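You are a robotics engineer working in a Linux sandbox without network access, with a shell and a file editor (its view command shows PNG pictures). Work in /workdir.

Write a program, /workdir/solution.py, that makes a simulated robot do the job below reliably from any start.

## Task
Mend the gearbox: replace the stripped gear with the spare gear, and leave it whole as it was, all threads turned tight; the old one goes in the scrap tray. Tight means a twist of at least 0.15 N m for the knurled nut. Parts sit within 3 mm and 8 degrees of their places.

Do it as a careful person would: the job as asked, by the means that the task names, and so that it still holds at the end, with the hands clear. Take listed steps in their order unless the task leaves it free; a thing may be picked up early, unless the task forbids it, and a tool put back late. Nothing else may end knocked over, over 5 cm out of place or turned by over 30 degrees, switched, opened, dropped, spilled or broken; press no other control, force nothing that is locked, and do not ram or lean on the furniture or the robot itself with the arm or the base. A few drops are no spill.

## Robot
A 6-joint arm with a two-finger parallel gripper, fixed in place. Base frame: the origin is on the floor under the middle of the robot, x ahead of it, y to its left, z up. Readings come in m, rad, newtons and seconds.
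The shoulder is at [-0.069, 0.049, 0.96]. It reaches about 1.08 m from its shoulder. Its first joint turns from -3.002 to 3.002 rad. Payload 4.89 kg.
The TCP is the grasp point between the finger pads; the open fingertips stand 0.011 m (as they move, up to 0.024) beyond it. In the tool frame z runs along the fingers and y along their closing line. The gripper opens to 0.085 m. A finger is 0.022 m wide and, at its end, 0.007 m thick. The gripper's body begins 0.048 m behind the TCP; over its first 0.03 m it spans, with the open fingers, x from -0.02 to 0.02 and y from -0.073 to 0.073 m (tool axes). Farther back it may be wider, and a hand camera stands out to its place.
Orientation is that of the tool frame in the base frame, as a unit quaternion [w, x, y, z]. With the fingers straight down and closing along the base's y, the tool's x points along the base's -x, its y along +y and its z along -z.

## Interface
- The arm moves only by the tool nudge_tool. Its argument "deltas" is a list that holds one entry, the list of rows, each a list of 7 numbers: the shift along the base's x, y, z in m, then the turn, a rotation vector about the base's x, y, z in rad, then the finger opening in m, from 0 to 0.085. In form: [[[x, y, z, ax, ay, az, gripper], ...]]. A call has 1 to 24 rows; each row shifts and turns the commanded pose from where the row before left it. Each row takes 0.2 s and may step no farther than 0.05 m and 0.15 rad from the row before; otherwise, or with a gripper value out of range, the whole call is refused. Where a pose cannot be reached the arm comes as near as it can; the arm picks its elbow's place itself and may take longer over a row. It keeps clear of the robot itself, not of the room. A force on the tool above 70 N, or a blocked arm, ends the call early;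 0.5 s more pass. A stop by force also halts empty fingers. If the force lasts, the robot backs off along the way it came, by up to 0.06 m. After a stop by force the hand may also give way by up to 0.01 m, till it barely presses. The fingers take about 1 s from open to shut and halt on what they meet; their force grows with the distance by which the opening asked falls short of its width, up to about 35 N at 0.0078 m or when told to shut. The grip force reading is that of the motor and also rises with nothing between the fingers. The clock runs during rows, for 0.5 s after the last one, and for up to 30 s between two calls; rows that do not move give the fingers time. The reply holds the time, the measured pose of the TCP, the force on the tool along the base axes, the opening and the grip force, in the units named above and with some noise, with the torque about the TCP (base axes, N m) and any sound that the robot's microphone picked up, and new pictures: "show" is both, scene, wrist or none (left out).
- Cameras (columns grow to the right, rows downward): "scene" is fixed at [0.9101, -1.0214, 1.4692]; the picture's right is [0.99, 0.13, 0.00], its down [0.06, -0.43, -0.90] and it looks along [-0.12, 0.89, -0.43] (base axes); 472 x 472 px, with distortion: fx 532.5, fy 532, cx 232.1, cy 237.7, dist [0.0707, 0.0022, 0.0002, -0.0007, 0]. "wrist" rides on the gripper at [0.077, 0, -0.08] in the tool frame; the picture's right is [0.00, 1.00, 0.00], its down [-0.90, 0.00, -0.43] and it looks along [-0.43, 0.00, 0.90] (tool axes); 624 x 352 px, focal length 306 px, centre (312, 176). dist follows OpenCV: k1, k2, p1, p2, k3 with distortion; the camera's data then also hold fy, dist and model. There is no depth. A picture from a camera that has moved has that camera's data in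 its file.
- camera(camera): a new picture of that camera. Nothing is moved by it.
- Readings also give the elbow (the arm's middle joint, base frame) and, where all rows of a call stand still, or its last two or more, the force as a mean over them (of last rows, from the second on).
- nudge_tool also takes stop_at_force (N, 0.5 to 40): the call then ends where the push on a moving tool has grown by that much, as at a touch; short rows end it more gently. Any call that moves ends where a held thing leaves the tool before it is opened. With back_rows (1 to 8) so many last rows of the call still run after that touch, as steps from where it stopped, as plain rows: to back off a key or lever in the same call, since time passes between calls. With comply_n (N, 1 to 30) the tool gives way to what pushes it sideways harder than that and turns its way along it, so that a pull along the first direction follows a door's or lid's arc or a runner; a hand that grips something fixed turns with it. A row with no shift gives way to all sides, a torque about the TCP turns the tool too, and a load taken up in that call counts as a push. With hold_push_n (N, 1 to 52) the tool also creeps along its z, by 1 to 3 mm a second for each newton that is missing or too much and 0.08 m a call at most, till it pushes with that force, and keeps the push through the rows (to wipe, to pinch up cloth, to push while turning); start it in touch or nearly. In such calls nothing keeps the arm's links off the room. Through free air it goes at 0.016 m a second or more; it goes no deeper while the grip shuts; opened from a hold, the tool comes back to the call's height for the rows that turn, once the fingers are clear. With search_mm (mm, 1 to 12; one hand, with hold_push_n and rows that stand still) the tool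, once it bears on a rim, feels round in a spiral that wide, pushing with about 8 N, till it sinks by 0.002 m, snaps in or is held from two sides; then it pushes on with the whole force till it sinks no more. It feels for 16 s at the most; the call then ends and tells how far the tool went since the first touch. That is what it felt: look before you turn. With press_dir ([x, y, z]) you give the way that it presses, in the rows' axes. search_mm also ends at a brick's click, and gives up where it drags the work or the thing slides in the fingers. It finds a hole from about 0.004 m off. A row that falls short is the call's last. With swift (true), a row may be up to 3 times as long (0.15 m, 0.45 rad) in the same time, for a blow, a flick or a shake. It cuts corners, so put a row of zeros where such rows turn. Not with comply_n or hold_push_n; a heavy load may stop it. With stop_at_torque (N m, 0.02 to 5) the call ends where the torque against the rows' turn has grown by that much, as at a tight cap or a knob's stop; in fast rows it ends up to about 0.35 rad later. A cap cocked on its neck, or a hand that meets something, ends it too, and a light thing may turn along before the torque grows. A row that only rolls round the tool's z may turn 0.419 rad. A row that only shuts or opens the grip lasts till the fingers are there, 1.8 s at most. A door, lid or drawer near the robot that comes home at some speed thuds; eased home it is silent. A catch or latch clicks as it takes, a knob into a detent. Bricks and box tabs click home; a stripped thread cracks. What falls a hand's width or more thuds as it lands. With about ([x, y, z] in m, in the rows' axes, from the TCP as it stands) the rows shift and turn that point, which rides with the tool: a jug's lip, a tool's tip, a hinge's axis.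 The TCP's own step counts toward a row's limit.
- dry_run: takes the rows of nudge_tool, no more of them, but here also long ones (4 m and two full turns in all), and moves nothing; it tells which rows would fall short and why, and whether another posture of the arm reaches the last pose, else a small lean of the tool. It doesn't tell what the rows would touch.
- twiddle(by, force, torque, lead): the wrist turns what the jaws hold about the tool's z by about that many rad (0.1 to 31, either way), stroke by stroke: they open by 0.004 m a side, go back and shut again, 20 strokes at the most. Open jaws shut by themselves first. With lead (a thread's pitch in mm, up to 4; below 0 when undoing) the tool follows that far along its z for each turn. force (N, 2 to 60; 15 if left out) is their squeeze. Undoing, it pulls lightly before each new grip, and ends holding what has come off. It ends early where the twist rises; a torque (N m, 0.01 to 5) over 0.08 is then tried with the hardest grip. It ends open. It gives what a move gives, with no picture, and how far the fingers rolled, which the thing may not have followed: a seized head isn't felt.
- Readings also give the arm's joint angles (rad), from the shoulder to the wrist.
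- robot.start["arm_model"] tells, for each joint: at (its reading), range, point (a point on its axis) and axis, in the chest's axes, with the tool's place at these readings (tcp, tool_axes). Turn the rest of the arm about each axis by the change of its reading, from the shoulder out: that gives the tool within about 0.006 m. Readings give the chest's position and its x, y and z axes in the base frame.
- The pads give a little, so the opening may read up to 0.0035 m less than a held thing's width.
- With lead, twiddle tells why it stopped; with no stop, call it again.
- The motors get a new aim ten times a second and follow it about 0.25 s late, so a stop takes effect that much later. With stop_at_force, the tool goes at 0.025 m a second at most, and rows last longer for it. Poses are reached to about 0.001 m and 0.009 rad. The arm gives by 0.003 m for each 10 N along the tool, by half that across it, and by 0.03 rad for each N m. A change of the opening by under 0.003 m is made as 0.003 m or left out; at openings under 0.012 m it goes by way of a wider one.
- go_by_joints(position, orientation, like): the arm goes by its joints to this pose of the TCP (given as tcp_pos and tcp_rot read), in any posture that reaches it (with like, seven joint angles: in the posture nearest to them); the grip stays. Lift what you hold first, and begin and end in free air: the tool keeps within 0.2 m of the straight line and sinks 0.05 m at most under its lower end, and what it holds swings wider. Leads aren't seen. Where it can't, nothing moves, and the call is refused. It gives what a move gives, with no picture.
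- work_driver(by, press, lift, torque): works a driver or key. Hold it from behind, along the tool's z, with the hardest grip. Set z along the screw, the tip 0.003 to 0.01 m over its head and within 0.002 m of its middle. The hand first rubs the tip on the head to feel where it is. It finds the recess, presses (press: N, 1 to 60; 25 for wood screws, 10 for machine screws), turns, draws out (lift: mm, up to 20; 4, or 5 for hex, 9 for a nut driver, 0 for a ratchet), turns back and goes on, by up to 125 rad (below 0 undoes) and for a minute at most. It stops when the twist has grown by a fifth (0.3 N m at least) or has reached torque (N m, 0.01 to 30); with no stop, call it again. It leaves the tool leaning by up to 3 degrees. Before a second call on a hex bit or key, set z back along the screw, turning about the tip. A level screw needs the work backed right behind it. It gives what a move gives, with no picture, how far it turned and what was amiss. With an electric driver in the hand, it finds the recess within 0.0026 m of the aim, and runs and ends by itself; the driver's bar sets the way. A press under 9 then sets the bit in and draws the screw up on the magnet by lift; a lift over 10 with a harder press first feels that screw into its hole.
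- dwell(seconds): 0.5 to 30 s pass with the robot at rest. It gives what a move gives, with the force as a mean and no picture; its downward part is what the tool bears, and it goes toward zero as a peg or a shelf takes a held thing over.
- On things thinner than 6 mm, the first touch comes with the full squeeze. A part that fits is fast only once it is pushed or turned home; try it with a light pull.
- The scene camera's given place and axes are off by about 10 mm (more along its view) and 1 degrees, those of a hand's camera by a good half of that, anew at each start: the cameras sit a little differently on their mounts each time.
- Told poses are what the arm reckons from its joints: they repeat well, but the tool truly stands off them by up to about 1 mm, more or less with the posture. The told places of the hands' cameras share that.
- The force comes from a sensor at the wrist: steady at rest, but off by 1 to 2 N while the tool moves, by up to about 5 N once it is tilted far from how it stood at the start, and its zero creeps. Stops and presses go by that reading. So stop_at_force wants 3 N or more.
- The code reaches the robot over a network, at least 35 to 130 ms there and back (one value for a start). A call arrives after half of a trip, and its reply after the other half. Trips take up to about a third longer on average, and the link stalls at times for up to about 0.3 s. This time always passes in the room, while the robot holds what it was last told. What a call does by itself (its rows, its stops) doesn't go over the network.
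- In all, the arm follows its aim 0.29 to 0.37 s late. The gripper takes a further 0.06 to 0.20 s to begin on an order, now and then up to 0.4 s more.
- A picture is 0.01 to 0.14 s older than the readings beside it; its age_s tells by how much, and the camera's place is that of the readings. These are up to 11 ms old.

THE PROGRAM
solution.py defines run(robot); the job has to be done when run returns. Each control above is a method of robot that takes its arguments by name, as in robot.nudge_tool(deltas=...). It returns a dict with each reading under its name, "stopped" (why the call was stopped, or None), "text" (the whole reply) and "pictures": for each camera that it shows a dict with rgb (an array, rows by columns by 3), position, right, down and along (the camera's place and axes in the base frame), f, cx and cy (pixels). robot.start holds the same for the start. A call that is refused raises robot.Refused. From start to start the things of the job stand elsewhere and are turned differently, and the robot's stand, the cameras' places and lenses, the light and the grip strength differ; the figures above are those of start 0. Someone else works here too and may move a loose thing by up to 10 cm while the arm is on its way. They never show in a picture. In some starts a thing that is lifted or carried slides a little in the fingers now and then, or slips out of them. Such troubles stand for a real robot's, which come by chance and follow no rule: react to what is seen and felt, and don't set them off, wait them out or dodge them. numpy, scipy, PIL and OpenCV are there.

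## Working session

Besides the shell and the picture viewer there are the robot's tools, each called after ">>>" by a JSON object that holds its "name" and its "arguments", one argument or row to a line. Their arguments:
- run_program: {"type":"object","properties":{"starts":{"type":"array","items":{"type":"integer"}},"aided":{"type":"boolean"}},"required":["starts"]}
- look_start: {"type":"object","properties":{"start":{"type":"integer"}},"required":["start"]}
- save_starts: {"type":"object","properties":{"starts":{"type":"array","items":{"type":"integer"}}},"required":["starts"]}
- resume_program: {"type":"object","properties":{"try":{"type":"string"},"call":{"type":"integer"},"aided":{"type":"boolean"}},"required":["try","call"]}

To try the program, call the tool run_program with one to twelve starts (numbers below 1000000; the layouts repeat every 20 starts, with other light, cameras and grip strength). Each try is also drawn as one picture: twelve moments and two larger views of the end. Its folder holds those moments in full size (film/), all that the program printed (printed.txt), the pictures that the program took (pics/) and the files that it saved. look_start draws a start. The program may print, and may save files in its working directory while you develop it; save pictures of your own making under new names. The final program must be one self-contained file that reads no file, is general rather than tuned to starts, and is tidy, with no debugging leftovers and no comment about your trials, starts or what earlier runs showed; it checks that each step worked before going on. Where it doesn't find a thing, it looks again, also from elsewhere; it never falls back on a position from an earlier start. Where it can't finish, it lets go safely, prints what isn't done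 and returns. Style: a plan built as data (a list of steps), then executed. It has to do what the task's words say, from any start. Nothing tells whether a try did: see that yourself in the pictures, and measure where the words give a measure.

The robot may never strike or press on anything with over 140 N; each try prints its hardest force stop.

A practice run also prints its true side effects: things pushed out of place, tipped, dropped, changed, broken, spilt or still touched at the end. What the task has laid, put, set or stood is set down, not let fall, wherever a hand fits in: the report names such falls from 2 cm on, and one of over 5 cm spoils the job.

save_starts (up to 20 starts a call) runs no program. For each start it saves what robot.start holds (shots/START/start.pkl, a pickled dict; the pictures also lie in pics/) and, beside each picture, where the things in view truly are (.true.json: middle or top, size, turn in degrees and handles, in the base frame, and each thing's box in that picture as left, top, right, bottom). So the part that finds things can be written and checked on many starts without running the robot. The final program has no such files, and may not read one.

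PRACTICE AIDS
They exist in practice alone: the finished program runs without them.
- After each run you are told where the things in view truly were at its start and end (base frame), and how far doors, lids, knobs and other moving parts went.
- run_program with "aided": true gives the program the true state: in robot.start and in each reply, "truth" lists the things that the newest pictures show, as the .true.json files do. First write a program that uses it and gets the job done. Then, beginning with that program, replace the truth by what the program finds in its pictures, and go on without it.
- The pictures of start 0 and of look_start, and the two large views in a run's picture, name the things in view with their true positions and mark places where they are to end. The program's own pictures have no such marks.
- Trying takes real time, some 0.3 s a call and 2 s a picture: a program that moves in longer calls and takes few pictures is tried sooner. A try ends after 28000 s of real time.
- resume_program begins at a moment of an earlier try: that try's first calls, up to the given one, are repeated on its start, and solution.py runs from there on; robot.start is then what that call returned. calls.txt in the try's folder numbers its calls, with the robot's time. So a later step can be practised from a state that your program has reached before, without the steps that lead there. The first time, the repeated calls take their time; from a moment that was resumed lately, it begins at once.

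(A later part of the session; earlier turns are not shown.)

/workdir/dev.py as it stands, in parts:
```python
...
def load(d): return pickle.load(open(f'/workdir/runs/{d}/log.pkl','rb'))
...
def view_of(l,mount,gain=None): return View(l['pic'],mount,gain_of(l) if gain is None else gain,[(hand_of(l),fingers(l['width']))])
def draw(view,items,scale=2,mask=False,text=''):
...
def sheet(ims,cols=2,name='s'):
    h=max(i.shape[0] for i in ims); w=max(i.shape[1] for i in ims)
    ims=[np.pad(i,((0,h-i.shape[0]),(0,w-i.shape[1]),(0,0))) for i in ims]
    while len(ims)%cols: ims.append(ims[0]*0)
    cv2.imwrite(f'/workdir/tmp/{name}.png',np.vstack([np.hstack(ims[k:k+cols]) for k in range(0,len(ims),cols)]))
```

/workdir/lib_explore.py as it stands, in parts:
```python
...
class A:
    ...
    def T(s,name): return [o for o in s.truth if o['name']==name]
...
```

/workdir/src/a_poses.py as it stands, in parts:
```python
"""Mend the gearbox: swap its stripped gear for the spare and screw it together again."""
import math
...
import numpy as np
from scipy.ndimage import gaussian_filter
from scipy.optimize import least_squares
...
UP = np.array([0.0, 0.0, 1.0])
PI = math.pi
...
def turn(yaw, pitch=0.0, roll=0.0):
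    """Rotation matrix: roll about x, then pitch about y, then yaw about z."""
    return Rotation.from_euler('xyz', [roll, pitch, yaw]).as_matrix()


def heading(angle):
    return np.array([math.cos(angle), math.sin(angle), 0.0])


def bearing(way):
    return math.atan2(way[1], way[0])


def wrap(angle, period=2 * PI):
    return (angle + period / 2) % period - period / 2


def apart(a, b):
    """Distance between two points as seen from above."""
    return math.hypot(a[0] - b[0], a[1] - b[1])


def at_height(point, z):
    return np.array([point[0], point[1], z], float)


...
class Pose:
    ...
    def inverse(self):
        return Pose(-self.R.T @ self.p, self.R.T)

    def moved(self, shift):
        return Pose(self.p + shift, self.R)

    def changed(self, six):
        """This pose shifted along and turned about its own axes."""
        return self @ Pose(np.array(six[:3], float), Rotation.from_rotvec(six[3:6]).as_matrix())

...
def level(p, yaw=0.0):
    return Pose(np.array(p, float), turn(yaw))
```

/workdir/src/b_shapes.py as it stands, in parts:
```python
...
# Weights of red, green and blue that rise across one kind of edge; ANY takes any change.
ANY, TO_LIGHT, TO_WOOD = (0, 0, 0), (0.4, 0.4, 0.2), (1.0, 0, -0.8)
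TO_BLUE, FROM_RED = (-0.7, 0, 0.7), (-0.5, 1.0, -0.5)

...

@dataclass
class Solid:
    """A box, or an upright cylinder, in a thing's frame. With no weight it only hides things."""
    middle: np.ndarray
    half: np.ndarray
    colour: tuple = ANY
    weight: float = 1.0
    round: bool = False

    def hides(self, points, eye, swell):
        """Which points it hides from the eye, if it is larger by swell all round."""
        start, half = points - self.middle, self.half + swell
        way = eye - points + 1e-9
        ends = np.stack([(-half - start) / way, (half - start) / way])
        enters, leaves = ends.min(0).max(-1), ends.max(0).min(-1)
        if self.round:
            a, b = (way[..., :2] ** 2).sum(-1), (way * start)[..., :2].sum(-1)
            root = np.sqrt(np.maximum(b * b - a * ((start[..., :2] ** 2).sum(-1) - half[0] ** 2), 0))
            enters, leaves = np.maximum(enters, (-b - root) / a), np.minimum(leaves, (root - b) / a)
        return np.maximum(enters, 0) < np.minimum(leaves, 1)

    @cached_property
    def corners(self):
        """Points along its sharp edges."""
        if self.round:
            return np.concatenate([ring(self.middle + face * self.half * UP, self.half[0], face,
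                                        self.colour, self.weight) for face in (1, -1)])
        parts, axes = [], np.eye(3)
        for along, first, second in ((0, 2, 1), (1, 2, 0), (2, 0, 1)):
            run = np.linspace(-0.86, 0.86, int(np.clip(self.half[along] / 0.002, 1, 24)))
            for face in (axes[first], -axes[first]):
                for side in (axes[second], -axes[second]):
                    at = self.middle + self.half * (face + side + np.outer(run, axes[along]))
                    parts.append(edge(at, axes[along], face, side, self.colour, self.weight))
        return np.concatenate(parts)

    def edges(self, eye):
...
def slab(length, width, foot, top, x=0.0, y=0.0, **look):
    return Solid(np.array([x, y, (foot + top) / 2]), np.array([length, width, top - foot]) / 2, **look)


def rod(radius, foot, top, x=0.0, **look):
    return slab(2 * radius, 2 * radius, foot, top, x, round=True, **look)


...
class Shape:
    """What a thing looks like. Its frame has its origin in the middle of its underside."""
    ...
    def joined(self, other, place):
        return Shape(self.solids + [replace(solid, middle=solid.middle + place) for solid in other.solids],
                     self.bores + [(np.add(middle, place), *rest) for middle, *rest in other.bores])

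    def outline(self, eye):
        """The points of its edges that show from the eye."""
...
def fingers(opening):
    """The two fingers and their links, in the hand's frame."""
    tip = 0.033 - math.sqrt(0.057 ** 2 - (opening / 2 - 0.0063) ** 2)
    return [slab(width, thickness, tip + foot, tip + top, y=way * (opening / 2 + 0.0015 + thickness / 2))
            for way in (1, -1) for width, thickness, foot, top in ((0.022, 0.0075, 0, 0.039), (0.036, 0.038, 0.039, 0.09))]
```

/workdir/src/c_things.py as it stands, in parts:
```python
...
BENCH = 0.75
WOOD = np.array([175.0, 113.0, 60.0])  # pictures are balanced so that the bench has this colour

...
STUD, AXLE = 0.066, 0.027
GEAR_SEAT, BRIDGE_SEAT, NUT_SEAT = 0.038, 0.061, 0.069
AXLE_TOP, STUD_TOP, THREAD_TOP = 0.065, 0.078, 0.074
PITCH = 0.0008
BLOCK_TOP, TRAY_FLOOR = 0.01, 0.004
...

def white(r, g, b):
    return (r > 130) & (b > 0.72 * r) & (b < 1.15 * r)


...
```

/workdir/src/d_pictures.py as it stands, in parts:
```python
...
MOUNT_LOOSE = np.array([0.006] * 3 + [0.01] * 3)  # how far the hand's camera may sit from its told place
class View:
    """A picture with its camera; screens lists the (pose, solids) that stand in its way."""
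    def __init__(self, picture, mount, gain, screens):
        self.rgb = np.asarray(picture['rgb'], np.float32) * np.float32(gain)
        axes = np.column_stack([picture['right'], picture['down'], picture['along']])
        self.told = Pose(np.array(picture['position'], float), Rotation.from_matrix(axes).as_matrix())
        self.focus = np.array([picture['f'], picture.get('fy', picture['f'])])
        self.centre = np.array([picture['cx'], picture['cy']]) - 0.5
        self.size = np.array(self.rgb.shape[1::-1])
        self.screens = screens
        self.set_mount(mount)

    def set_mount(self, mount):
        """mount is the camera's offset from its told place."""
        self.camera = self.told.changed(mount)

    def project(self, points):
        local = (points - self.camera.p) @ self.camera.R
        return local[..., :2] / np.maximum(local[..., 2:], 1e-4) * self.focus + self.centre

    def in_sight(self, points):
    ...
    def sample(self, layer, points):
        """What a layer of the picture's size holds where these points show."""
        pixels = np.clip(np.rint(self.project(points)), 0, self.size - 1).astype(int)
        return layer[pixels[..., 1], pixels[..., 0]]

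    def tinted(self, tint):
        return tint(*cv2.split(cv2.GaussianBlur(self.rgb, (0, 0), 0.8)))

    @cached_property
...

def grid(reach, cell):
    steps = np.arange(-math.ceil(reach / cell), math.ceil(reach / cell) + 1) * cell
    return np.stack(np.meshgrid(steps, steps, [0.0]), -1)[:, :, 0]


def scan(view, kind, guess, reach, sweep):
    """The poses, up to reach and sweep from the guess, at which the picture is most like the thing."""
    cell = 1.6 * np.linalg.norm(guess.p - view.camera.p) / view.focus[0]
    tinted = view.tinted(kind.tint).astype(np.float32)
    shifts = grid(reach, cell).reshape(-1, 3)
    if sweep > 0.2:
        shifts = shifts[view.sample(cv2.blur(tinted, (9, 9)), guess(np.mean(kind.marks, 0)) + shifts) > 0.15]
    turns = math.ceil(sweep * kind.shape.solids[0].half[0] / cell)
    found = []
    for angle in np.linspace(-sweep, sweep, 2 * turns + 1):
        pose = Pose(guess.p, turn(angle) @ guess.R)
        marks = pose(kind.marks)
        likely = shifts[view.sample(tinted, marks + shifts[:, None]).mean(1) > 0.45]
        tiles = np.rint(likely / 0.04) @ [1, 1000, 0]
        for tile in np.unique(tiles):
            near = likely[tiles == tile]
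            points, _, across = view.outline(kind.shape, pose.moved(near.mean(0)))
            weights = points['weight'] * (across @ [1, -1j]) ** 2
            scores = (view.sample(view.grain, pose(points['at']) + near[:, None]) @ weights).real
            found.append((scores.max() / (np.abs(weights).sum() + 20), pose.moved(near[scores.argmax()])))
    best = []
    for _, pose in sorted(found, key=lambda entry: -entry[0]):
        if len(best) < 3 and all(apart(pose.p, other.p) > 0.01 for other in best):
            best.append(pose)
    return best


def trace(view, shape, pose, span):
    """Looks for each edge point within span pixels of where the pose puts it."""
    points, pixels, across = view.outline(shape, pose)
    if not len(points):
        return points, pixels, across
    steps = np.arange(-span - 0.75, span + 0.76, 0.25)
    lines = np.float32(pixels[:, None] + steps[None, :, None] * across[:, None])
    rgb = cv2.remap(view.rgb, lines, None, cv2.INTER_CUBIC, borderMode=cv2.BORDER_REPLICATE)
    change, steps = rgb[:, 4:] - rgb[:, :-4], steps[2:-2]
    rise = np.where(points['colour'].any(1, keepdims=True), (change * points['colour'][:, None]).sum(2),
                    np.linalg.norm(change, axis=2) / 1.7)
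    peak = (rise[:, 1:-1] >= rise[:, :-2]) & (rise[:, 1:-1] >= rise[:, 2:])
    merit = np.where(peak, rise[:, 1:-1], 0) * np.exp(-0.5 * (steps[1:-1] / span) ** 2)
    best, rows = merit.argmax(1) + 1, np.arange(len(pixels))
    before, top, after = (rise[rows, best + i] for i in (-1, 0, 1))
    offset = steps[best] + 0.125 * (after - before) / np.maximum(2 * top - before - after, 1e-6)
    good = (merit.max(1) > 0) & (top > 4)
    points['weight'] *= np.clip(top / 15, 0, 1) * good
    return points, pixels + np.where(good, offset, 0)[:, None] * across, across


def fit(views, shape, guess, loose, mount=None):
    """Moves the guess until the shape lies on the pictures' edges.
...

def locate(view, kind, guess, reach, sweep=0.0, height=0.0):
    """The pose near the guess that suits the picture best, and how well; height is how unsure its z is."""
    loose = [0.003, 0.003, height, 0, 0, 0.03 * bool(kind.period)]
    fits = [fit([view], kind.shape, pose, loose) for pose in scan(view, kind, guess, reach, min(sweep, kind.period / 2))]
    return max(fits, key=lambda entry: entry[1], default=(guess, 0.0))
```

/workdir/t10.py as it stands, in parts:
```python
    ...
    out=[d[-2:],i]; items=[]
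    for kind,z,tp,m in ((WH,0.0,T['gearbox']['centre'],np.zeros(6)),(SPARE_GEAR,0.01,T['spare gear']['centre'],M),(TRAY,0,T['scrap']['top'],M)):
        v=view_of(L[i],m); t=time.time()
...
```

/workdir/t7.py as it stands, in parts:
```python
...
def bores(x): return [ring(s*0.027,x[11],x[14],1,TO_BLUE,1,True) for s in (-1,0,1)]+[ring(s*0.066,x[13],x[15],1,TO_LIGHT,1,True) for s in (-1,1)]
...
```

```bash
cd /workdir && python - <<'EOF'
s=open('src/c_things.py').read()
a=s.index('@dataclass\nclass Kind'); 
s=s[:a]+'''@dataclass
class Kind:
    """How a kind of thing is known in a picture, and how it is held."""
    shape: Shape
    tint: callable
    marks: list  # points that show its tint
    period: float = 0.0  # the turn after which it looks the same; none if it is round
    sure: float = 0.13  # the least match with a picture that counts
    tips: float = 0.0  # the fingertips' height over its underside
    width: float = 0.0  # its width between the fingers


def around(radius, z):
    return [radius * heading(angle) + z * UP for angle in np.arange(6) * PI / 3]


CASING = Kind(Shape([slab(0.1699, 0.0958, 0.0045, 0.0072, colour=TO_WOOD),
                     slab(0.1498, 0.0555, 0.0335, 0.0376, colour=TO_WOOD),
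                     slab(0.12, 0.045, 0.006, 0.034, weight=0),
                     *(rod(0.0023, BRIDGE_SEAT, STUD_TOP, x) for x in (STUD, -STUD)),
                     *(rod(0.005, GEAR_SEAT, BRIDGE_SEAT, x, weight=0) for x in (STUD, -STUD)),
                     *(rod(0.0195, GEAR_SEAT, 0.05, x, weight=0) for x in (AXLE, -AXLE))]),
              grey, [(x, y, 0.0376) for x in (-0.055, 0.055) for y in (-0.022, 0.022)], PI, sure=0.2)
BRIDGE = Kind(Shape([slab(0.152, 0.026, 0, 0.008)],
                    [((x, 0, 0.008), 0.00205, TO_BLUE) for x in (-AXLE, 0, AXLE)] +
                    [((x, 0, 0.008), 0.003, TO_BLUE) for x in (-STUD, STUD)]),
              blue, [(x, y, 0.008) for x in (-0.045, -0.02, 0.02, 0.045) for y in (-0.007, 0.007)], PI,
              sure=0.25, tips=0.0013, width=0.026)
NUT = Kind(Shape([rod(0.01185, 0, 0.015)], [((0, 0, 0.015), 0.0026, TO_LIGHT)]),
           brass, around(0.007, 0.015), tips=0.002, width=0.0235)
SPARE_GEAR = Kind(Shape([rod(0.0075, 0, 0.006, weight=0.5), rod(0.0195, 0.006, 0.0125, weight=0.5),
                         rod(0.008, 0.0125, 0.022)], [((0, 0, 0.022), 0.002, TO_LIGHT)]),
                  white, around(0.013, 0.0125), tips=0.014, width=0.0157)
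STRIPPED_GEAR = replace(SPARE_GEAR, tint=brown)
TRAY = Kind(Shape([slab(0.1, 0.1, 0.022, 0.024)]), red, around(0.035, 0.014), PI / 2, sure=0.25)
'''
open('src/c_things.py','w').write(s)
s=open('src/b_shapes.py').read()
s=s.replace('''ANY, TO_LIGHT, TO_WOOD = (0, 0, 0), (0.4, 0.4, 0.2), (1.0, 0, -0.8)
TO_BLUE, FROM_RED = (-0.7, 0, 0.7), (-0.5, 1.0, -0.5)''','''ANY, TO_LIGHT, TO_WOOD, TO_BLUE = (0, 0, 0), (0.4, 0.4, 0.2), (1.0, 0, -0.8), (-0.7, 0, 0.7)''')
open('src/b_shapes.py','w').write(s)
s=open('src/d_pictures.py').read()
a=s.index('def grid(')
b=s.index('def trace(')
s=s[:a]+'''def grid(reach, cell):
    """Level shifts, a cell apart, that fill a square."""
    steps = np.arange(-math.ceil(reach / cell), math.ceil(reach / cell) + 1) * cell
    return np.stack(np.meshgrid(steps, steps, [0.0]), -1)[:, :, 0]


def likeness(view, shape, pose, shifts):
    """How well the picture's edges run along the shape's, for each of some small shifts of the pose."""
    points, _, across = view.outline(shape, pose)
    weights = points['weight'] * (across @ [1, -1j]) ** 2
    return (view.sample(view.grain, pose(points['at']) + shifts[:, None]) @ weights).real / (np.abs(weights).sum() + 20)


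def tint_share(view, kind, pose, shifts):
    """The share of a thing's marks in sight that show its tint, for each shift of the pose."""
    marks = pose(kind.marks) + shifts[:, None]
    seen = view.in_sight(marks)
    return (view.sample(view.tinted(kind.tint), marks) & seen).sum(1) / np.maximum(seen.sum(1), 2)


def scan(view, kind, guess, reach, sweep, shun):
    """The poses, up to reach and sweep from the guess, at which the picture is most like the thing."""
    cell = 1.6 * np.linalg.norm(guess.p - view.camera.p) / view.focus[0]
    shifts = grid(reach, cell).reshape(-1, 3)
    for place in shun:
        shifts = shifts[np.linalg.norm((guess.p + shifts - place)[:, :2], axis=1) > 0.018]
    if sweep > 0.2:
        patches = cv2.blur(np.float32(view.tinted(kind.tint)), (9, 9))
        middles = guess(np.mean(kind.marks, 0)) + shifts
        shifts = shifts[(view.sample(patches, middles) > 0.15) & view.in_sight(middles)]
    found = []
    for angle in np.linspace(-sweep, sweep, 2 * math.ceil(sweep * kind.shape.solids[0].half[0] / cell) + 1):
        pose = Pose(guess.p, turn(angle) @ guess.R)
        likely = shifts[tint_share(view, kind, pose, shifts) > 0.45]
        tiles = np.rint(likely / 0.04) @ [1, 1000, 0]
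        for tile in np.unique(tiles):
            near = likely[tiles == tile]
            scores = likeness(view, kind.shape, pose.moved(near.mean(0)), near - near.mean(0))
            found.append((scores.max(), pose.moved(near[scores.argmax()])))
    best = []
    for _, pose in sorted(found, key=lambda entry: -entry[0]):
        if len(best) < 3 and all(apart(pose.p, other.p) > 0.01 for other in best):
            best.append(pose)
    return best


'''+s[b:]
a=s.index('def locate(')
s=s[:a]+'''def play(kind, height=0.0):
    """How far a thing that lies level may be off a scanned pose, as fit takes it."""
    return [0.003, 0.003, height, 0, 0, 0.03 * bool(kind.period)]


def rate(view, kind, pose, share):
    """How well a fitted pose matches a picture, in its edges and its colour."""
    still = np.zeros((1, 3))
    return share * likeness(view, kind.shape, pose, still)[0] * min(1.3 * tint_share(view, kind, pose, still)[0], 1)


def locate(view, kind, guesses, reach, sweep=0.05, height=0.0, shun=()):
    """The thing's pose near one of the guesses and away from the places to shun, if it shows there."""
    best, found = kind.sure, None
    for guess in guesses:
        for rough in scan(view, kind, guess, reach, min(sweep, kind.period / 2), shun):
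            pose, share = fit([view], kind.shape, rough, play(kind, height))
            match = rate(view, kind, pose, share)
            if match > best:
                best, found = match, pose
    return found


def triangulate(views, kind, poses):
    """The pose of a thing that each of two pictures has shown at a guessed height."""
    top = np.array(kind.shape.bores[0][0]) * UP
    rays = [pose(top) - view.camera.p for view, pose in zip(views, poses)]
    lengths = np.linalg.lstsq(np.column_stack([rays[0], -rays[1]]), views[1].camera.p - views[0].camera.p, rcond=None)[0]
    return fit(views, kind.shape, poses[1].moved((lengths[1] - 1) * rays[1]), play(kind, 0.003))
'''
s=s.replace('''        return tint(*cv2.split(cv2.GaussianBlur(self.rgb, (0, 0), 0.8)))
''','''        if tint not in self.tints:
            self.tints[tint] = tint(*cv2.split(cv2.GaussianBlur(self.rgb, (0, 0), 0.8)))
        return self.tints[tint]
''').replace("        self.screens = screens\n","        self.screens, self.tints = screens, {}\n")
open('src/d_pictures.py','w').write(s)
EOF
cat > src/e_arm.py <<'EOF'
# ------------------------------------------------------------------------------ arm

TIP, FINGER = 0.0235, 0.011  # the fingertips' reach beyond the TCP in a grip, and half their width
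WIDE = 0.085
ROLL = 2.8  # how far the wrist may roll either way
STILL = np.zeros((1, 6))


class Setback(Exception):
    """Something did not work out; the step may be tried again."""


class Arm:
    """The arm. The hand's frame lies at the TCP, with z up the fingers and x away from the camera."""

    def __init__(self, robot):
        self.robot, self.opening, self.holding = robot, WIDE, False
        self.read(robot.start)

    def read(self, reply):
        w, x, y, z = reply['tcp_rot']
        self.hand = Pose(np.array(reply['tcp_pos']), Rotation.from_quat([x, y, z, w]).as_matrix() * [-1, 1, -1])
        self.swing, *_, self.roll = reply['joint angles']
        self.width, self.twist = reply['width'], reply['ft_torque'][2]
        if self.holding and (self.width < 0.008 or 'left the tool' in str(reply['stopped'])):
            self.holding = False
            raise Setback('it slipped out of the fingers')
        return reply

    def deltas(self, rows):
        """Rows as the robot takes them, rounded so that the roundings do not add up."""
        rounded = np.diff(np.cumsum(rows, 0).round(4), axis=0, prepend=0).round(4)
        return [[row + [self.opening] for row in rounded.tolist()]]

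    def send(self, rows, **guard):
        """Runs the rows and tells whether the guard ended them."""
        for first in range(0, len(rows), 24):
            stopped = self.read(self.robot.nudge_tool(deltas=self.deltas(rows[first:first + 24]), **guard))['stopped']
            if stopped and not guard:
                raise Setback(f'the arm was held up ({stopped})')
            if stopped:
                return True
        return False

    def route(self, goals, step, spin=0.14):
        """Rows that lead in straight lines through the goals, with the wrist turning the way that it can."""
        def wound(pose, roll=0.0):
            near = self.swing - roll + wrap(bearing(pose.p) - bearing(self.hand.p))
            lean = Rotation.from_matrix(turn(-pose.yaw) @ pose.R).as_rotvec()
            return np.array([*pose.p, near + wrap(pose.yaw - near), *lean])

        stops, legs = [wound(self.hand, self.roll), *map(wound, goals)], []
        for start, end in zip(stops, stops[1:]):
            way = end - start
            count = math.ceil(max(np.linalg.norm(way[:3]) / step, np.linalg.norm(way[3:]) / spin, 1))
            line = np.linspace(start, end, count + 1)
            turns = Rotation.from_euler('z', line[:, 3:4]) * Rotation.from_rotvec(line[:, 4:])
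            legs += [np.hstack([np.diff(line[:, :3], axis=0), (turns[1:] * turns[:-1].inv()).as_rotvec()]), STILL]
        return np.vstack(legs[:-1])

    def reaches(self, pose):
        """Whether the hand gets there with a little to spare."""
        rows = self.route([pose.moved(0.006 * heading(bearing(pose.p)))], 1.0, 1.0)
        return 'would fall short' not in self.robot.dry_run(deltas=self.deltas(rows))

    def drawn_in(self, pose):
        """The pose, or if that is too far away, one nearer to the robot."""
        for _ in range(20):
            if self.reaches(pose):
                return pose
            pose = pose.moved(-0.008 * heading(bearing(pose.p)))
        raise Setback('it is out of reach')

    def travel(self, goal, clear):
        """Goes to the goal, or to over it, without crossing anything below the height clear."""
        goals = [self.hand, goal] if self.hand.p[2] < clear - 0.003 else [goal]
        goals = [self.drawn_in(pose.moved(max(clear - pose.p[2], 0) * UP)) for pose in goals]
        self.send(self.route(goals, 0.022 if self.holding else 0.04))

    def feel(self, goal, step=0.005, force=4):
        """Goes slowly towards the goal and tells whether it touched something on the way."""
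        return self.send(self.route([goal], step, 0.05), stop_at_force=force)

    def settle(self, goal, within=0.0003):
        """Takes out what is left of the way to a pose close by."""
        for _ in range(5):
            off = goal.inverse() @ self.hand
            if apart(goal.p, self.hand.p) < within and abs(off.p[2]) < 2 * within and abs(off.yaw) < 25 * within:
                return
            self.send(self.route([goal], 0.005))

    def roll_by(self, angle, pitch=0.0, **guard):
        """Rolls the wrist, clockwise from above, and follows a thread of that pitch."""
        count = math.ceil(abs(angle) / 0.41 + 1e-6)
        down = -self.hand.R[:, 2]
        return self.send(np.tile(np.concatenate([down * pitch / (2 * PI), down]) * angle / count, (count, 1)), **guard)

    def open(self, opening):
        self.holding, self.opening = False, opening
        self.send(STILL)

    def shut(self, width):
        """Shuts the fingers on something of that width."""
        self.open(0.0)
        if abs(self.width - width) > 0.003:
            raise Setback('the fingers did not shut on it')
        self.holding = True

    def twiddle(self, **options):
        """Has the wrist work a nut by itself and tells why it stopped."""
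        self.holding = False
        stopped = self.read(self.robot.twiddle(**options))['stopped']
        self.opening = min(round(self.width, 4), WIDE)
        return str(stopped)

    def picture(self):
        return self.read(self.robot.nudge_tool(deltas=self.deltas(STILL), show='wrist'))['pictures']['wrist']
EOF
cat > src/f_job.py <<'EOF'
# ------------------------------------------------------------------------------ job

CLEAR = 0.1  # what is carried at this height over the bench passes over the gearbox
TIGHT = 0.2  # N m, with a margin for the sensor


@dataclass(eq=False)
class Thing:
    name: str
    kind: Kind
    seat: np.ndarray = None  # its place in the gearbox
    pin_top: float = 0.0  # the top of the pins that it slides over
    fitted: bool = False
    stands: float = 0.0  # how high over the bench it may stand, if not on it
    pose: Pose = None  # where it was last seen lying


class Job:
    """What is known of the bench, and the steps that are done on it."""

    def __init__(self, robot):
        self.arm = Arm(robot)
        self.things = {thing.name: thing for thing in (
            Thing('first nut', NUT, np.array([STUD, 0, NUT_SEAT]), STUD_TOP, fitted=True),
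            Thing('second nut', NUT, np.array([-STUD, 0, NUT_SEAT]), STUD_TOP, fitted=True),
            Thing('bridge', BRIDGE, BRIDGE_SEAT * UP, STUD_TOP, fitted=True),
            Thing('stripped gear', STRIPPED_GEAR, GEAR_SEAT * UP, AXLE_TOP, fitted=True),
            Thing('spare gear', SPARE_GEAR, GEAR_SEAT * UP, AXLE_TOP, stands=BLOCK_TOP),
            Thing('scrap tray', TRAY))}
        self.gearbox, self.bench = None, BENCH
        self.held, self.grip = None, None  # the part in the fingers and its pose in the hand's frame
        self.mount, self.gain = np.zeros(6), None
        self.spots, self.bare = None, None  # a grid of places on the bench, and which of them are free
        scene = robot.start['pictures']['scene']
        eye, along = np.array(scene['position']), np.array(scene['along'])
        self.ahead = bearing(eye + along * min((BENCH - eye[2]) / min(along[2], -0.01), 1.5))

    # Looking

    def look(self):
        """Takes a picture, and notes from it how the held part sits and where the bench is free."""
        picture, arm = self.arm.picture(), self.arm
        if self.gain is None:
            rgb = np.asarray(picture['rgb'], float).reshape(-1, 3)
            orange = (rgb[:, 0] > 1.25 * rgb[:, 1]) & (rgb[:, 1] > 1.3 * rgb[:, 2])
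            self.gain = WOOD / np.median(rgb[orange], 0) if orange.mean() > 0.15 else None
        view = View(picture, self.mount, 1.0 if self.gain is None else self.gain, [(arm.hand, fingers(arm.width))])
        if arm.holding:
            pose = locate(view, self.held.kind, [arm.hand @ self.grip], 0.006)
            if pose:
                self.grip = arm.hand.inverse() @ pose
            view.screens.append((arm.hand @ self.grip, self.held.kind.shape.solids))
        if self.spots is not None:
            telling = view.in_sight(self.spots) & ~view.sample(view.tinted(glaring), self.spots)
            self.bare[telling] = view.sample(view.tinted(wooden), self.spots)[telling]
        return view

    def look_from(self, hand):
        self.travel(hand)
        return self.look()

    def outlooks(self, last):
        """Poses from which to search: over where a thing was last, then over the whole bench."""
        if last:
            towards = self.gearbox.p - last.p
            middle = last.p + towards * min(0.08 / max(np.linalg.norm(towards), 0.01), 1)
            yield level(at_height(middle - 0.05 * heading(bearing(middle)), self.bench + 0.22), bearing(middle))
        for swing, out in ((0, 0.76), (0.35, 0.72), (-0.35, 0.68), (0, 0.6), (0.8, 0.68), (-0.8, 0.68)):
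            way = self.ahead + swing
            yield Pose(at_height(out * heading(way), self.bench + 0.36), turn(way, -0.1))

    def search(self, name, kind, last, heights, shun=()):
        """Looks for a thing from one outlook after another."""
        if not self.arm.holding:
            self.arm.opening = WIDE
        for outlook in self.outlooks(last):
            view = self.look_from(outlook)
            height = view.camera.p[2] - self.bench
            middle = view.camera([0, 0, height / -view.camera.R[2, 2]])
            guesses = [level(middle + z * UP, last.yaw if last else 0.0) for z in heights]
            pose = locate(view, kind, guesses, height, PI, 0.004, shun)
            if pose:
                return pose
        raise Setback(f'the {name} is nowhere to be seen')

    def assembly(self):
        """The gearbox as it looks with the parts that are on it now."""
        kind = CASING
        for part in self.things.values():
            if part.fitted:
                kind = replace(kind, shape=kind.shape.joined(part.kind.shape, part.seat))
                if part.kind is BRIDGE:
                    kind = replace(kind, tint=BRIDGE.tint, marks=BRIDGE.marks + part.seat)
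        return kind

    def along(self, quarters=0):
        """The yaw of a hand that faces along the gearbox, or a quarter turn from that, and away from the robot."""
        ahead = bearing(self.gearbox.p)
        return ahead + wrap(self.gearbox.yaw + quarters * PI / 2 - ahead, PI)

    def sight_gearbox(self, hand_of):
        """Measures the gearbox from the pose that hand_of gives; if it has been moved, finds it first."""
        for _ in range(3):
            view = self.look_from(hand_of())
            pose = locate(view, self.assembly(), [self.gearbox], 0.012)
            if pose and apart(pose.p, self.gearbox.p) < 0.008:
                self.gearbox = pose
                return view
            pose = pose or self.search('gearbox', self.assembly(), self.gearbox, [0])
            self.gearbox = level(at_height(pose.p, self.bench), pose.yaw)
        raise Setback('the gearbox does not show clearly')

    def sight_thing(self, thing, hand_of):
        """Finds a loose thing from beside the pose that hand_of gives."""
        shun = [other.pose.p if other.pose else self.gearbox(other.seat) for other in self.things.values()
                if other is not thing and other.kind is thing.kind]
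        for _ in range(4):
            if thing.pose:
                hand = hand_of()
                aside = 0.05 * np.sign(hand.inverse()(self.gearbox.p)[1]) * hand.R[:, 1]
                view = self.look_from(hand.moved(aside))
                pose = locate(view, thing.kind, self.rests(thing), 0.02, 0.1, 0.003, shun)
                if pose:
                    thing.pose = pose
                    return view
            thing.pose = self.search(thing.name, thing.kind, thing.pose, {0, thing.stands}, shun)
        raise Setback(f'the {thing.name} does not show clearly')

    def rests(self, thing):
        return [Pose(at_height(thing.pose.p, self.bench + z), thing.pose.R) for z in {0, thing.stands}]

    def calibrate(self):
        """Learns how the camera sits on the hand by looking at the gearbox from several sides."""
        kind, across = self.assembly(), self.along(1)
        marks = np.array([middle for middle, *_ in kind.shape.bores])
        start, views, pixels = self.gearbox, [], []

        def misses(x):
            for view in views:
                view.set_mount(x[4:])
            places = start.changed([*x[:3], 0, 0, x[3]])(marks)
            return np.concatenate([(view.project(places) - seen).ravel() for view, seen in zip(views, pixels)] +
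                                  [0.3 * x[4:] / MOUNT_LOOSE, [0.3 * x[2] / 0.002]])

        for shift, height, quarters, lean in ((0, 0.2, 0, 0), (0, 0.13, 0, 0), (0, 0.13, 1, 0), (0.05, 0.13, 0, 0.3),
                                              (0, 0.13, -1, 0), (-0.05, 0.13, 0, 0)):
            view = self.look_from(Pose(self.gearbox([shift, 0, height]), turn(across + quarters * PI / 2, -lean)))
            pose = locate(view, kind, [self.gearbox], 0.03, 0.06, 0.005)
            if not pose:
                raise Setback('the gearbox does not show clearly')
            views.append(view)
            pixels.append(view.project(pose(marks)))
            x = least_squares(misses, np.zeros(10), x_scale=0.01).x
            self.gearbox, self.mount = start.changed([*x[:3], 0, 0, x[3]]), x[4:]
        self.gearbox, share = fit(views, kind.shape, self.gearbox, play(kind, 0.002), self.mount)
        if share < 0.6:
            raise Setback('the pictures of the gearbox do not agree')
        self.bench = self.gearbox.p[2]

    # Moving

    def travel(self, hand):
        hang = max(TIP, -self.grip.p[2]) if self.arm.holding else TIP
        self.arm.travel(hand, self.bench + CLEAR + hang)

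    def hand_on(self, kind, place, yaw, lean=0.0):
        """The hand's pose for holding a part that stands at the place."""
        corner = Pose(place + kind.tips * UP - (FINGER - 0.016 * lean) * heading(yaw), turn(yaw, -lean))
        return corner.changed([FINGER, 0, TIP, 0, 0, 0])

    def hand_for(self, place, yaw):
        """The hand's pose that puts the held part level at the place; yaw is the hand's."""
        return level(place, yaw + self.grip.yaw) @ self.grip.inverse()

    def height(self):
        """How high over the bench the held part's underside is."""
        return self.arm.hand(self.grip.p)[2] - self.bench

    def reach_round(self, part, hand):
        """Brings the open fingers down beside a part."""
        arm = self.arm
        arm.opening = part.kind.width + 0.014
        for goal in (hand.moved(0.03 * UP), hand):
            if arm.feel(goal) and arm.hand.p[2] > hand.p[2] + 0.002:
                raise Setback('the fingers met something on the way down')
        arm.settle(Pose(at_height(hand.p, max(hand.p[2], arm.hand.p[2] - 0.001)), hand.R), 0.0005)

    def lift(self, part, pose, rise):
        """Grips a part that lies at the pose and draws it straight up."""
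        arm = self.arm
        arm.shut(part.kind.width)
        grip = arm.hand.inverse() @ pose
        self.held, self.grip = part, Pose(grip.p * [1, 0, 1], grip.R)
        if arm.feel(arm.hand.moved(rise * UP), 0.003, 8):
            raise Setback(f'the {part.name} sticks')
        part.fitted, part.pose = False, level(at_height(pose.p, self.bench), pose.yaw)

    def let_go(self):
        """Opens the fingers and draws them up and away from the part."""
        arm = self.arm
        arm.open(self.held.kind.width + 0.014)
        self.travel(arm.hand)

    def take_out(self, part):
        """Takes a part off the gearbox."""
        def hand_of():
            return self.hand_on(part.kind, self.gearbox(part.seat), self.along(part.kind is NUT))

        self.sight_gearbox(hand_of)
        self.reach_round(part, hand_of())
        seat = self.gearbox(part.seat)
        if part.kind is NUT:
            self.unscrew(part)
            seat = self.arm.hand.p - (TIP + NUT.tips) * UP
        self.lift(part, level(seat, self.gearbox.yaw), self.bench + part.pin_top + 0.004 - seat[2])

    def pick_up(self, part):
        """Picks up a part that lies loose, with the hand leaning as far as the reach asks."""
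        def hand_of():
            pose = part.pose
            yaw = pose.yaw + wrap(self.along() - self.gearbox.yaw) if part.kind.period else bearing(pose.p)
            for lean in np.arange(0, 0.5, 0.06):
                hand = self.hand_on(part.kind, pose.p, yaw, lean)
                if self.arm.reaches(hand.moved(0.03 * UP)):
                    return hand
            raise Setback(f'the {part.name} is out of reach')

        arm = self.arm
        arm.opening = 0.06
        first = self.sight_thing(part, hand_of)
        over = hand_of().moved(0.035 * UP)
        self.travel(over)
        if arm.feel(over):
            raise Setback('the hand met something on the way down')
        second = self.look()
        pose = locate(second, part.kind, [part.pose], 0.012, 0.05, 0.003)
        if pose:
            part.pose, share = triangulate([first, second], part.kind, [part.pose, pose])
        if not pose or share < 0.45:
            raise Setback(f'the {part.name} is no longer where it was')
        self.reach_round(part, hand_of())
        self.lift(part, part.pose, 0.026 if part.stands else 0.005)

    def take(self, part):
        if part.fitted:
            self.take_out(part)
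        else:
            self.pick_up(part)

    def free_spot(self):
        """The nearest place and yaw where the held part can lie and the hand has room."""
        cell = self.spots[0, 1, 0] - self.spots[0, 0, 0]
        bare = cv2.medianBlur(np.uint8(self.bare), 5)
        for thing in self.things.values():
            if thing.pose and thing is not self.held:
                bare[self.distance(thing.pose, thing.kind.shape.solids[0].half) < 0.02] = 0
        bare[self.distance(self.gearbox, (STUD, 0)) < 0.06] = 0
        room = cell * cv2.distanceTransform(bare, cv2.DIST_L2, 5)
        half = self.held.kind.shape.solids[0].half[0] - 0.012
        places, best = self.spots.reshape(-1, 3), None
        for angle in (0, 0.3, -0.3, 0.6, -0.6) if self.held.kind.period else (0,):
            yaw = self.along() + angle if self.held.kind.period else self.ahead
            least = np.min([shift(room, -way * heading(yaw)[1::-1] / cell, order=0)
                            for way in np.linspace(-half, half, 5)], 0).ravel()
            cost = (20 * np.maximum(0.045 - least, 0) + np.linalg.norm(places - self.arm.hand.p * [1, 1, 0] - self.bench * UP, axis=1) +
                    2 * np.maximum(np.linalg.norm(places[:, :2], axis=1) - apart(self.gearbox.p, (0, 0)) + 0.03, 0) + 0.03 * abs(angle))
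            if best is None or cost.min() < best[0]:
                best = cost.min(), places[cost.argmin()], yaw, least[cost.argmin()]
        if best[3] < 0.02:
            raise Setback('there is no free place on the bench')
        return best[1], best[2]

    def distance(self, pose, half):
        """How far each spot of the bench is from a rectangle about the pose."""
        return np.linalg.norm(np.maximum(np.abs(pose.inverse()(self.spots)[..., :2]) - half[:2], 0), axis=-1)

    def set_down(self, place, yaw):
        """Stands the held part at the place; tells whether it came down as far as it should."""
        arm, part = self.arm, self.held
        self.travel(self.hand_for(place, yaw))
        if not arm.feel(self.hand_for(place + 0.012 * UP, yaw)):
            arm.feel(self.hand_for(place - 0.005 * UP, yaw), 0.0012)
        if self.height() > place[2] - self.bench + 0.008:
            return False
        part.pose, part.stands = level(place, (arm.hand @ self.grip).yaw), place[2] - self.bench
        self.let_go()
        return True

    def put_aside(self):
        for _ in range(3):
            place, yaw = self.free_spot()
            if self.set_down(at_height(place, self.bench), yaw):
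                return
            self.bare[self.distance(level(place), (0, 0)) < 0.04] = False
        raise Setback('there is no free place on the bench')

    def slide_on(self, rest):
        """Lowers the held part over its pins until it rests at that height."""
        arm, part = self.arm, self.held

        def hand_at(height, shift=0.0):
            place = self.gearbox(at_height(part.seat, height)) + shift
            if part.kind.period:
                return level(place, self.gearbox.yaw) @ self.grip.inverse()
            return self.hand_for(place, self.along(part.kind is NUT))

        aside = self.sight_gearbox(lambda: hand_at(CLEAR).changed([0, 0.04, 0, 0, 0, 0]))
        above = self.sight_gearbox(lambda: hand_at(CLEAR))
        self.gearbox, _ = fit([aside, above], self.assembly().shape, self.gearbox, play(CASING))
        arm.feel(hand_at(part.pin_top + 0.008))
        for shift in [0.0, *around(0.0014, 0)]:
            arm.settle(hand_at(part.pin_top + 0.0025, shift))
            for twist in (0, 0.08, -0.16, 0.24, -0.32):
                if twist:
                    arm.feel(arm.hand.moved(0.001 * UP))
                    arm.roll_by(twist)
                arm.feel(arm.hand.moved((rest - 0.003 - self.height()) * UP), 0.0012)
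                if self.height() < rest + 0.0018:
                    return
                if self.height() > part.pin_top - 0.002 or part.kind is not SPARE_GEAR:
                    break
            arm.feel(arm.hand.moved((part.pin_top + 0.0025 - self.height()) * UP), 0.003, 8)
        raise Setback(f'the {part.name} does not go on')

    # Screwing

    def stroke(self, place, way, **guard):
        """Turns a nut that stands at the place as far as the wrist rolls; way is 1 to tighten and -1 to undo."""
        arm = self.arm
        arm.roll_by(-way * ROLL - arm.roll)
        arm.settle(self.hand_on(NUT, place, arm.hand.yaw), 0.0005)
        arm.shut(NUT.width)
        stopped = arm.roll_by(way * ROLL - arm.roll, PITCH, **guard)
        arm.open(NUT.width + 0.01)
        return stopped

    def unscrew(self, nut):
        """Undoes the nut that the fingers stand round, and ends holding it."""
        for height in np.arange(NUT_SEAT, THREAD_TOP - PITCH / 2, PITCH * ROLL / PI):
            self.stroke(self.gearbox(at_height(nut.seat, height)), -1)
        self.arm.roll_by(ROLL - 0.5 - self.arm.roll)
        for _ in range(3):
            if 'come off' in self.arm.twiddle(by=-31, force=20, torque=0.6, lead=-1000 * PITCH):
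                return
        raise Setback(f'the {nut.name} does not come off')

    def run_down(self, nut):
        """Turns a nut that stands on its stud until it meets the bridge."""
        for count in range(11):
            height = max(THREAD_TOP - count * PITCH * ROLL / PI, NUT_SEAT)
            if self.stroke(self.gearbox(at_height(nut.seat, height)), 1, stop_at_torque=0.12):
                return
        raise Setback(f'the {nut.name} does not take the thread')

    def tighten(self):
        """Twists the nut between the fingers in small steps until it is felt to be tight."""
        arm = self.arm
        for _ in range(3):
            arm.roll_by(-1.0 - arm.roll)
            slack = arm.twist
            arm.shut(NUT.width)
            for _ in range(15):
                arm.roll_by(0.06)
                if arm.twist - slack >= TIGHT:
                    return
            arm.open(NUT.width + 0.01)
            arm.twiddle(by=6, force=30, torque=0.3, lead=1000 * PITCH)
        raise Setback('the nut does not get tight')

    # The steps of the plan

    def survey(self):
        self.gearbox, self.mount, self.spots = None, np.zeros(6), None
        pose = self.search('gearbox', self.assembly(), None, [0])
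        self.gearbox, self.ahead = level(at_height(pose.p, BENCH), pose.yaw), bearing(pose.p)
        self.calibrate()
        self.spots = self.gearbox.p + grid(0.36, 0.004)
        self.bare = np.zeros(self.spots.shape[:2], bool)
        for thing in self.things.values():
            if not thing.fitted:
                thing.pose = self.search(thing.name, thing.kind, None, {0, thing.stands})
        self.look_from(level(at_height(self.gearbox.p - 0.15 * heading(self.ahead), self.bench + 0.28), self.ahead))

    def remove(self, part):
        self.take(part)
        self.put_aside()
        if not locate(self.look(), part.kind, [part.pose], 0.01):
            raise Setback(f'the {part.name} does not lie where it was put')

    def scrap(self, part):
        tray = self.things['scrap tray']
        self.take(part)
        self.sight_thing(tray, lambda: level(at_height(tray.pose.p, self.bench + 0.16), bearing(tray.pose.p)).changed([-0.02, 0, 0, 0, 0, 0]))
        place = at_height(tray.pose.p, self.bench + TRAY_FLOOR)
        if not self.set_down(place, bearing(place)):
            raise Setback('the gear met something over the tray')
        if not locate(self.look(), part.kind, [part.pose], 0.03):
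            raise Setback(f'the {part.name} does not lie in the tray')

    def fit_part(self, part):
        self.take(part)
        self.slide_on(part.seat[2])
        part.fitted, part.pose = True, None
        self.let_go()
        self.check_seated(part, self.look())

    def screw_on(self, nut):
        if not nut.fitted:
            self.take(nut)
            self.slide_on(THREAD_TOP)
            nut.fitted, nut.pose = True, None
            self.arm.open(NUT.width + 0.01)
        self.run_down(nut)
        self.tighten()
        self.let_go()
        self.arm.roll_by(-self.arm.roll)
        self.check_seated(nut, self.sight_gearbox(lambda: level(self.gearbox(nut.seat), self.along(1))))

    def check_seated(self, part, view):
        seat = level(self.gearbox(part.seat), self.gearbox.yaw)
        others = [solid for solid in self.assembly().shape.solids]
        pose = locate(view, part.kind, [seat], 0.004)
        if not pose or apart(pose.p, seat.p) > 0.003:
            print('NOT SEATED?', part.name, pose and pose.p - seat.p)

    def withdraw(self):
        self.arm.opening = WIDE
        self.look_from(next(self.outlooks(None)))

    def recover(self):
        """Gets the hand empty and clear."""
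        arm = self.arm
        if arm.holding:
            self.put_aside()
        else:
            arm.open(max(arm.width, 0.035))
            self.travel(arm.hand)
EOF
cat > src/g_plan.py <<'EOF'
# ----------------------------------------------------------------------------- plan

PLAN = [
    ('find the gearbox, the spare gear and the scrap tray', Job.survey),
    ('unscrew the first nut', Job.remove, 'first nut'),
    ('unscrew the second nut', Job.remove, 'second nut'),
    ('lift off the bridge', Job.remove, 'bridge'),
    ('put the stripped gear in the scrap tray', Job.scrap, 'stripped gear'),
    ('put the spare gear on the axle', Job.fit_part, 'spare gear'),
    ('put the bridge back', Job.fit_part, 'bridge'),
    ('screw the first nut tight', Job.screw_on, 'first nut'),
    ('screw the second nut tight', Job.screw_on, 'second nut'),
    ('take the hand away', Job.withdraw),
]
TRIES = 4


def carry_out(job, words, action, *names):
    """Does one step, starting it afresh after a setback; tells whether it got done."""
    for attempt in range(TRIES):
        try:
            if attempt:
                job.recover()
            action(job, *(job.things[name] for name in names))
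            return True
        except (Setback, job.arm.robot.Refused) as trouble:
            print(f'Trying to {words}: {trouble}.')
    return False


def run(robot):
    job = Job(robot)
    for done, step in enumerate(PLAN):
        if not carry_out(job, *step):
            carry_out(job, 'let go', Job.recover)
            print('Not done:', '; '.join(words for words, *_ in PLAN[done:]) + '.')
            return
    print('The gearbox is mended.')
EOF
python - <<'EOF'
s=open('/workdir/src/c_things.py').read()
s=s.replace('''def white(''','''def glaring(r, g, b):
    return (r > 170) & (g >= 0.76 * r) & (g < r) & (b > 0.6 * g) & (b < g)


def white(''')
open('/workdir/src/c_things.py','w').write(s)
s=open('/workdir/src/a_poses.py').read()
s=s.replace("import gaussian_filter","import gaussian_filter, shift")
open('/workdir/src/a_poses.py','w').write(s)
EOF
cat > devhooks.py <<'EOF'


# ---- development hooks (not part of the final program)
import pickle as _pk, time as _tm, traceback as _tb, sys as _sys
_LOG=[]; _F=open('dev.txt','w'); _S={'t':0,'job':None,'truth':None}
def _w(*a): print(f"[{_S['t']:.1f}]",*a,file=_F,flush=True)
def _r(v,k=1000,n=1): return (np.asarray(v,float)*k).round(n).tolist()
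def _callers():
    f=_sys._getframe(2); out=[]
    while f and f.f_code.co_name!='carry_out':
        if not f.f_code.co_name.startswith(('_','<')) and f.f_code.co_name not in('send','read'): out.append(f.f_code.co_name)
        f=f.f_back
    return '<'.join(out[:4])
_read0=Arm.read
def _read(self,reply):
    _S['t']=reply['time_s']; _S['reply']=reply
    if reply.get('truth'): _S['truth']=reply['truth']
    _w('   ',_callers(),_r(reply['tcp_pos']),'q7',reply['joint angles'][6],'w',reply['width'],'gf',reply['grip_force'],'F',reply['force'],'Tz',reply['ft_torque'][2],str(reply.get('stopped') or '')[:70])
    return _read0(self,reply)
Arm.read=_read
_look0=Job.look
def _look(self):
    _S['job']=self
    before=self.grip if self.arm.holding else None
    v=_look0(self); r=_S['reply']
    _LOG.append(dict(tag=_callers(),t=_S['t'],pic=r['pictures']['wrist'],truth=r.get('truth'),pos=r['tcp_pos'],rot=r['tcp_rot'],width=r['width'],mount=self.mount.copy(),gain=self.gain,bench=self.bench,
        gearbox=self.gearbox and (self.gearbox.p,self.gearbox.R),held=self.arm.holding and self.held.name,grip=before and (before.p,before.R),fitted=[t.name for t in self.things.values() if t.fitted],
        poses={t.name:(t.pose.p,t.pose.R) for t in self.things.values() if t.pose}))
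    _w('LOOK',len(_LOG)-1,_callers(),'' if before is None else f'grip {_r(before.p)} -> {_r(self.grip.p)} yaw {self.grip.yaw:.3f} tilt {self.grip.tilt:.3f}')
    for o in r.get('truth') or []:
        key=(o['name'],tuple(o.get('centre',o.get('top'))),o.get('yaw'),o.get('tilt'))
        if key not in _S.setdefault('seen',set()):
            _S['seen'].add(key); _w('      TRUE',*key, ('in hand '+str(_r(self.arm.hand.inverse()(key[1])))) if apart(key[1],self.arm.hand.p)<0.03 and abs(key[1][2]-self.arm.hand.p[2])<0.05 else '')
    return v
Job.look=_look
_rate0=rate
def rate(view,kind,pose,share):
    m=_rate0(view,kind,pose,share); _S.setdefault('rates',[]).append(f'{m:.2f}({share:.2f})'); return m
_locate0=locate
def locate(view,kind,guesses,reach,*a,**k):
    _S['rates']=[]; t=_tm.process_time(); p=_locate0(view,kind,guesses,reach,*a,**k)
    _w('  locate',kind.tint.__name__,len(kind.shape.solids),f'reach {reach:.3f}',*_S['rates'],'->',p and (_r(p.p),round(math.degrees(p.yaw),2),'off',_r(p.p-guesses[0].p),'tilt',round(p.tilt,2)),f'{_tm.process_time()-t:.1f}s'); return p
_tri0=triangulate
def triangulate(*a):
    p,s=_tri0(*a); _w('  triangulate',_r(p.p),round(s,2)); return p,s
_cal0=Job.calibrate
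def _cal(self):
    try: _cal0(self)
    finally: _w('MOUNT',_r(self.mount),'gearbox',_r(self.gearbox.p),math.degrees(self.gearbox.yaw))
Job.calibrate=_cal
_carry0=carry_out
def carry_out(job,words,*a):
    _w('STEP',words); ok=_carry0(job,words,*a); _S.setdefault('times',[]).append(round(_S['t'])); return ok
_init0=Setback.__init__
def _sinit(self,*a): _w('SETBACK',*a); Exception.__init__(self,*a)
Setback.__init__=_sinit
_run0=run
def run(robot):
    try: _run0(robot)
    except Exception: print(_tb.format_exc()[-900:]); _w(_tb.format_exc())
    finally: _pk.dump(_LOG,open('log.pkl','wb')); print('times',_S.get('times'))
EOF
cat > build.sh <<'EOF'
#!/bin/bash
# usage: build.sh [dev]
cd /workdir
python - "$@" <<'PY'
import glob,sys
s='\n\n\n'.join(open(f).read().strip('\n') for f in sorted(glob.glob('src/[a-z]_*.py')))+'\n'
if 'dev' in sys.argv: s+=open('devhooks.py').read()
for a in sys.argv[1:]:
    if a.endswith('.py'): s+='\n'+open(a).read()
open('solution.py','w').write(s); compile(s,'solution.py','exec'); print(len(s.split('\n')),'lines')
PY
EOF
chmod +x build.sh; ./build.sh dev; python -m pyflakes solution.py 2>&1 | head
```

```text
1116 lines
python3.13: No module named pyflakes
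```

```bash
cd /workdir && wc -l src/* && cat > t11.py <<'EOF'
exec(open('dev.py').read())
cal=pickle.load(open('tmp/cal008.pkl','rb'))
class R:
    class Refused(Exception): pass
    start=pickle.load(open('shots/0/start.pkl','rb'))
ims=[]
for d,(p,yaw,M) in list(cal.items()):
    L=load(d[5:]); T={o['name']:o for o in L[0]['truth']}
    job=Job(R); seq=iter([0,2,3,4,5,6,7,1,1,0]); t=time.time()
    def travel(h):
        job.l=L[next(seq)]; job.arm.hand=hand_of(job.l); job.arm.width=job.l['width']
    job.travel=travel; job.arm.picture=lambda: job.l['pic']
    job.survey()
    print(d[-2:],round(time.time()-t,1),'box',(job.gearbox.p-at_height(T['gearbox']['centre'],0.75))*1000,round(math.degrees(wrap(job.gearbox.yaw-yaw,PI)),2),'mount',job.mount*1000,(job.mount-M)*1000,'spare',(job.things['spare gear'].pose.p-T['spare gear']['centre'])*1000,'tray',(job.things['scrap tray'].pose.p-T['scrap']['top'])*1000)
    items=[]
    for n in ('first nut','second nut','bridge'):
        th=job.things[n]; job.held=th; job.arm.hand=level(job.gearbox(th.seat)); pl,y=job.free_spot(); th.pose=level(pl,y); items.append((th.kind.shape,th.pose))
    ims.append(draw(view_of(L[0],job.mount),items,1))
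sheet(ims,3)
EOF
python t11.py
```

```text
   75 src/a_poses.py
  107 src/b_shapes.py
   80 src/c_things.py
  188 src/d_pictures.py
  117 src/e_arm.py
  437 src/f_job.py
   38 src/g_plan.py
 1042 total
22 8.0 box [-0.15 -0.12 -1.03] 0.12 mount [-2.07  1.27 -1.32 -1.91  5.43 -5.76] [-0.19  0.31 -0.12  1.97  1.24 -1.51] spare [-2.9  -0.22 -6.84] tray [-1.17  1.34 -9.42]
23 7.3 box [ 0.41 -0.03 -1.01] 0.08 mount [  1.51   0.61  -1.69  -3.36 -13.13   4.23] [-0.27  0.45  0.04  2.13  1.77 -1.13] spare [  0.6   -1.38 -12.14] tray [ -0.2    6.84 -18.15]
24 7.6 box [ 0.44  0.01 -0.44] -0.11 mount [-1.83  3.8  -2.84 -3.48 11.08 -9.38] [ 0.24 -0.28  0.5   0.01 -1.71  1.37] spare [ 0.29  1.55 -9.97] tray [ -4.55   5.94 -17.85]
25 7.9 box [-0.33  1.15 -1.79] -0.05 mount [ -1.37  -7.14  -8.53  -7.76   3.87 -10.36] [-0.04  0.15  0.13  1.38  0.2   0.48] spare [ -0.74   1.23 -11.88] tray [ -1.45   8.97 -18.36]
26 7.3 box [-1.17  1.03 -0.25] 0.26 mount [ 2.55 -0.12 -2.62  7.29 -5.46  3.91] [-0.35  0.12  0.07  0.64  1.82 -3.82] spare [-4.2  -0.95 -6.48] tray [ -4.15  11.4  -17.32]
27 8.4 box [-0.26 -0.24 -0.04] -0.01 mount [ -4.09  -2.78 -11.37  -4.51   4.1    0.33] [ 0.06 -0.44  0.61 -1.22 -0.5   0.3 ] spare [-2.84 -0.9  -8.13] tray [ -1.47  13.01 -21.73]
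28 8.0 box [-1.03  0.21 -0.72] -0.27 mount [ -1.46   1.34  -8.9   -4.49   3.99 -10.08] [ 0.24 -0.13  0.34  0.64 -1.12  4.67] spare [ -0.57   1.77 -10.84] tray [ -6.28   4.91 -18.83]
29 8.2 box [ 0.19 -0.3  -0.58] 0.01 mount [-3.41  3.38 -3.6   5.29 -8.13 -1.67] [ 0.11 -0.72  1.11 -1.39 -0.56 -0.54] spare [  0.07   0.57 -10.5 ] tray [-0.76 -1.23 -8.27]
31 9.7 box [-0.61 -0.53  0.85] -0.09 mount [-4.35  0.62  7.69 -1.04  0.06 -0.46] [ 0.15  0.26 -0.02  1.34 -0.98  1.51] spare [-4.33  0.86 -6.33] tray [ -4.9    6.72 -15.87]Traceback (most recent call last):
  File "/workdir/t11.py", line 13, in <module>
    job.survey()
    ~~~~~~~~~~^^
  File "/workdir/src/f_job.py", line 376, in survey
    self.calibrate()
    ~~~~~~~~~~~~~~^^
  File "/workdir/src/f_job.py", line 150, in calibrate
    raise Setback('the gearbox does not show clearly')
Setback: the gearbox does not show clearly
```

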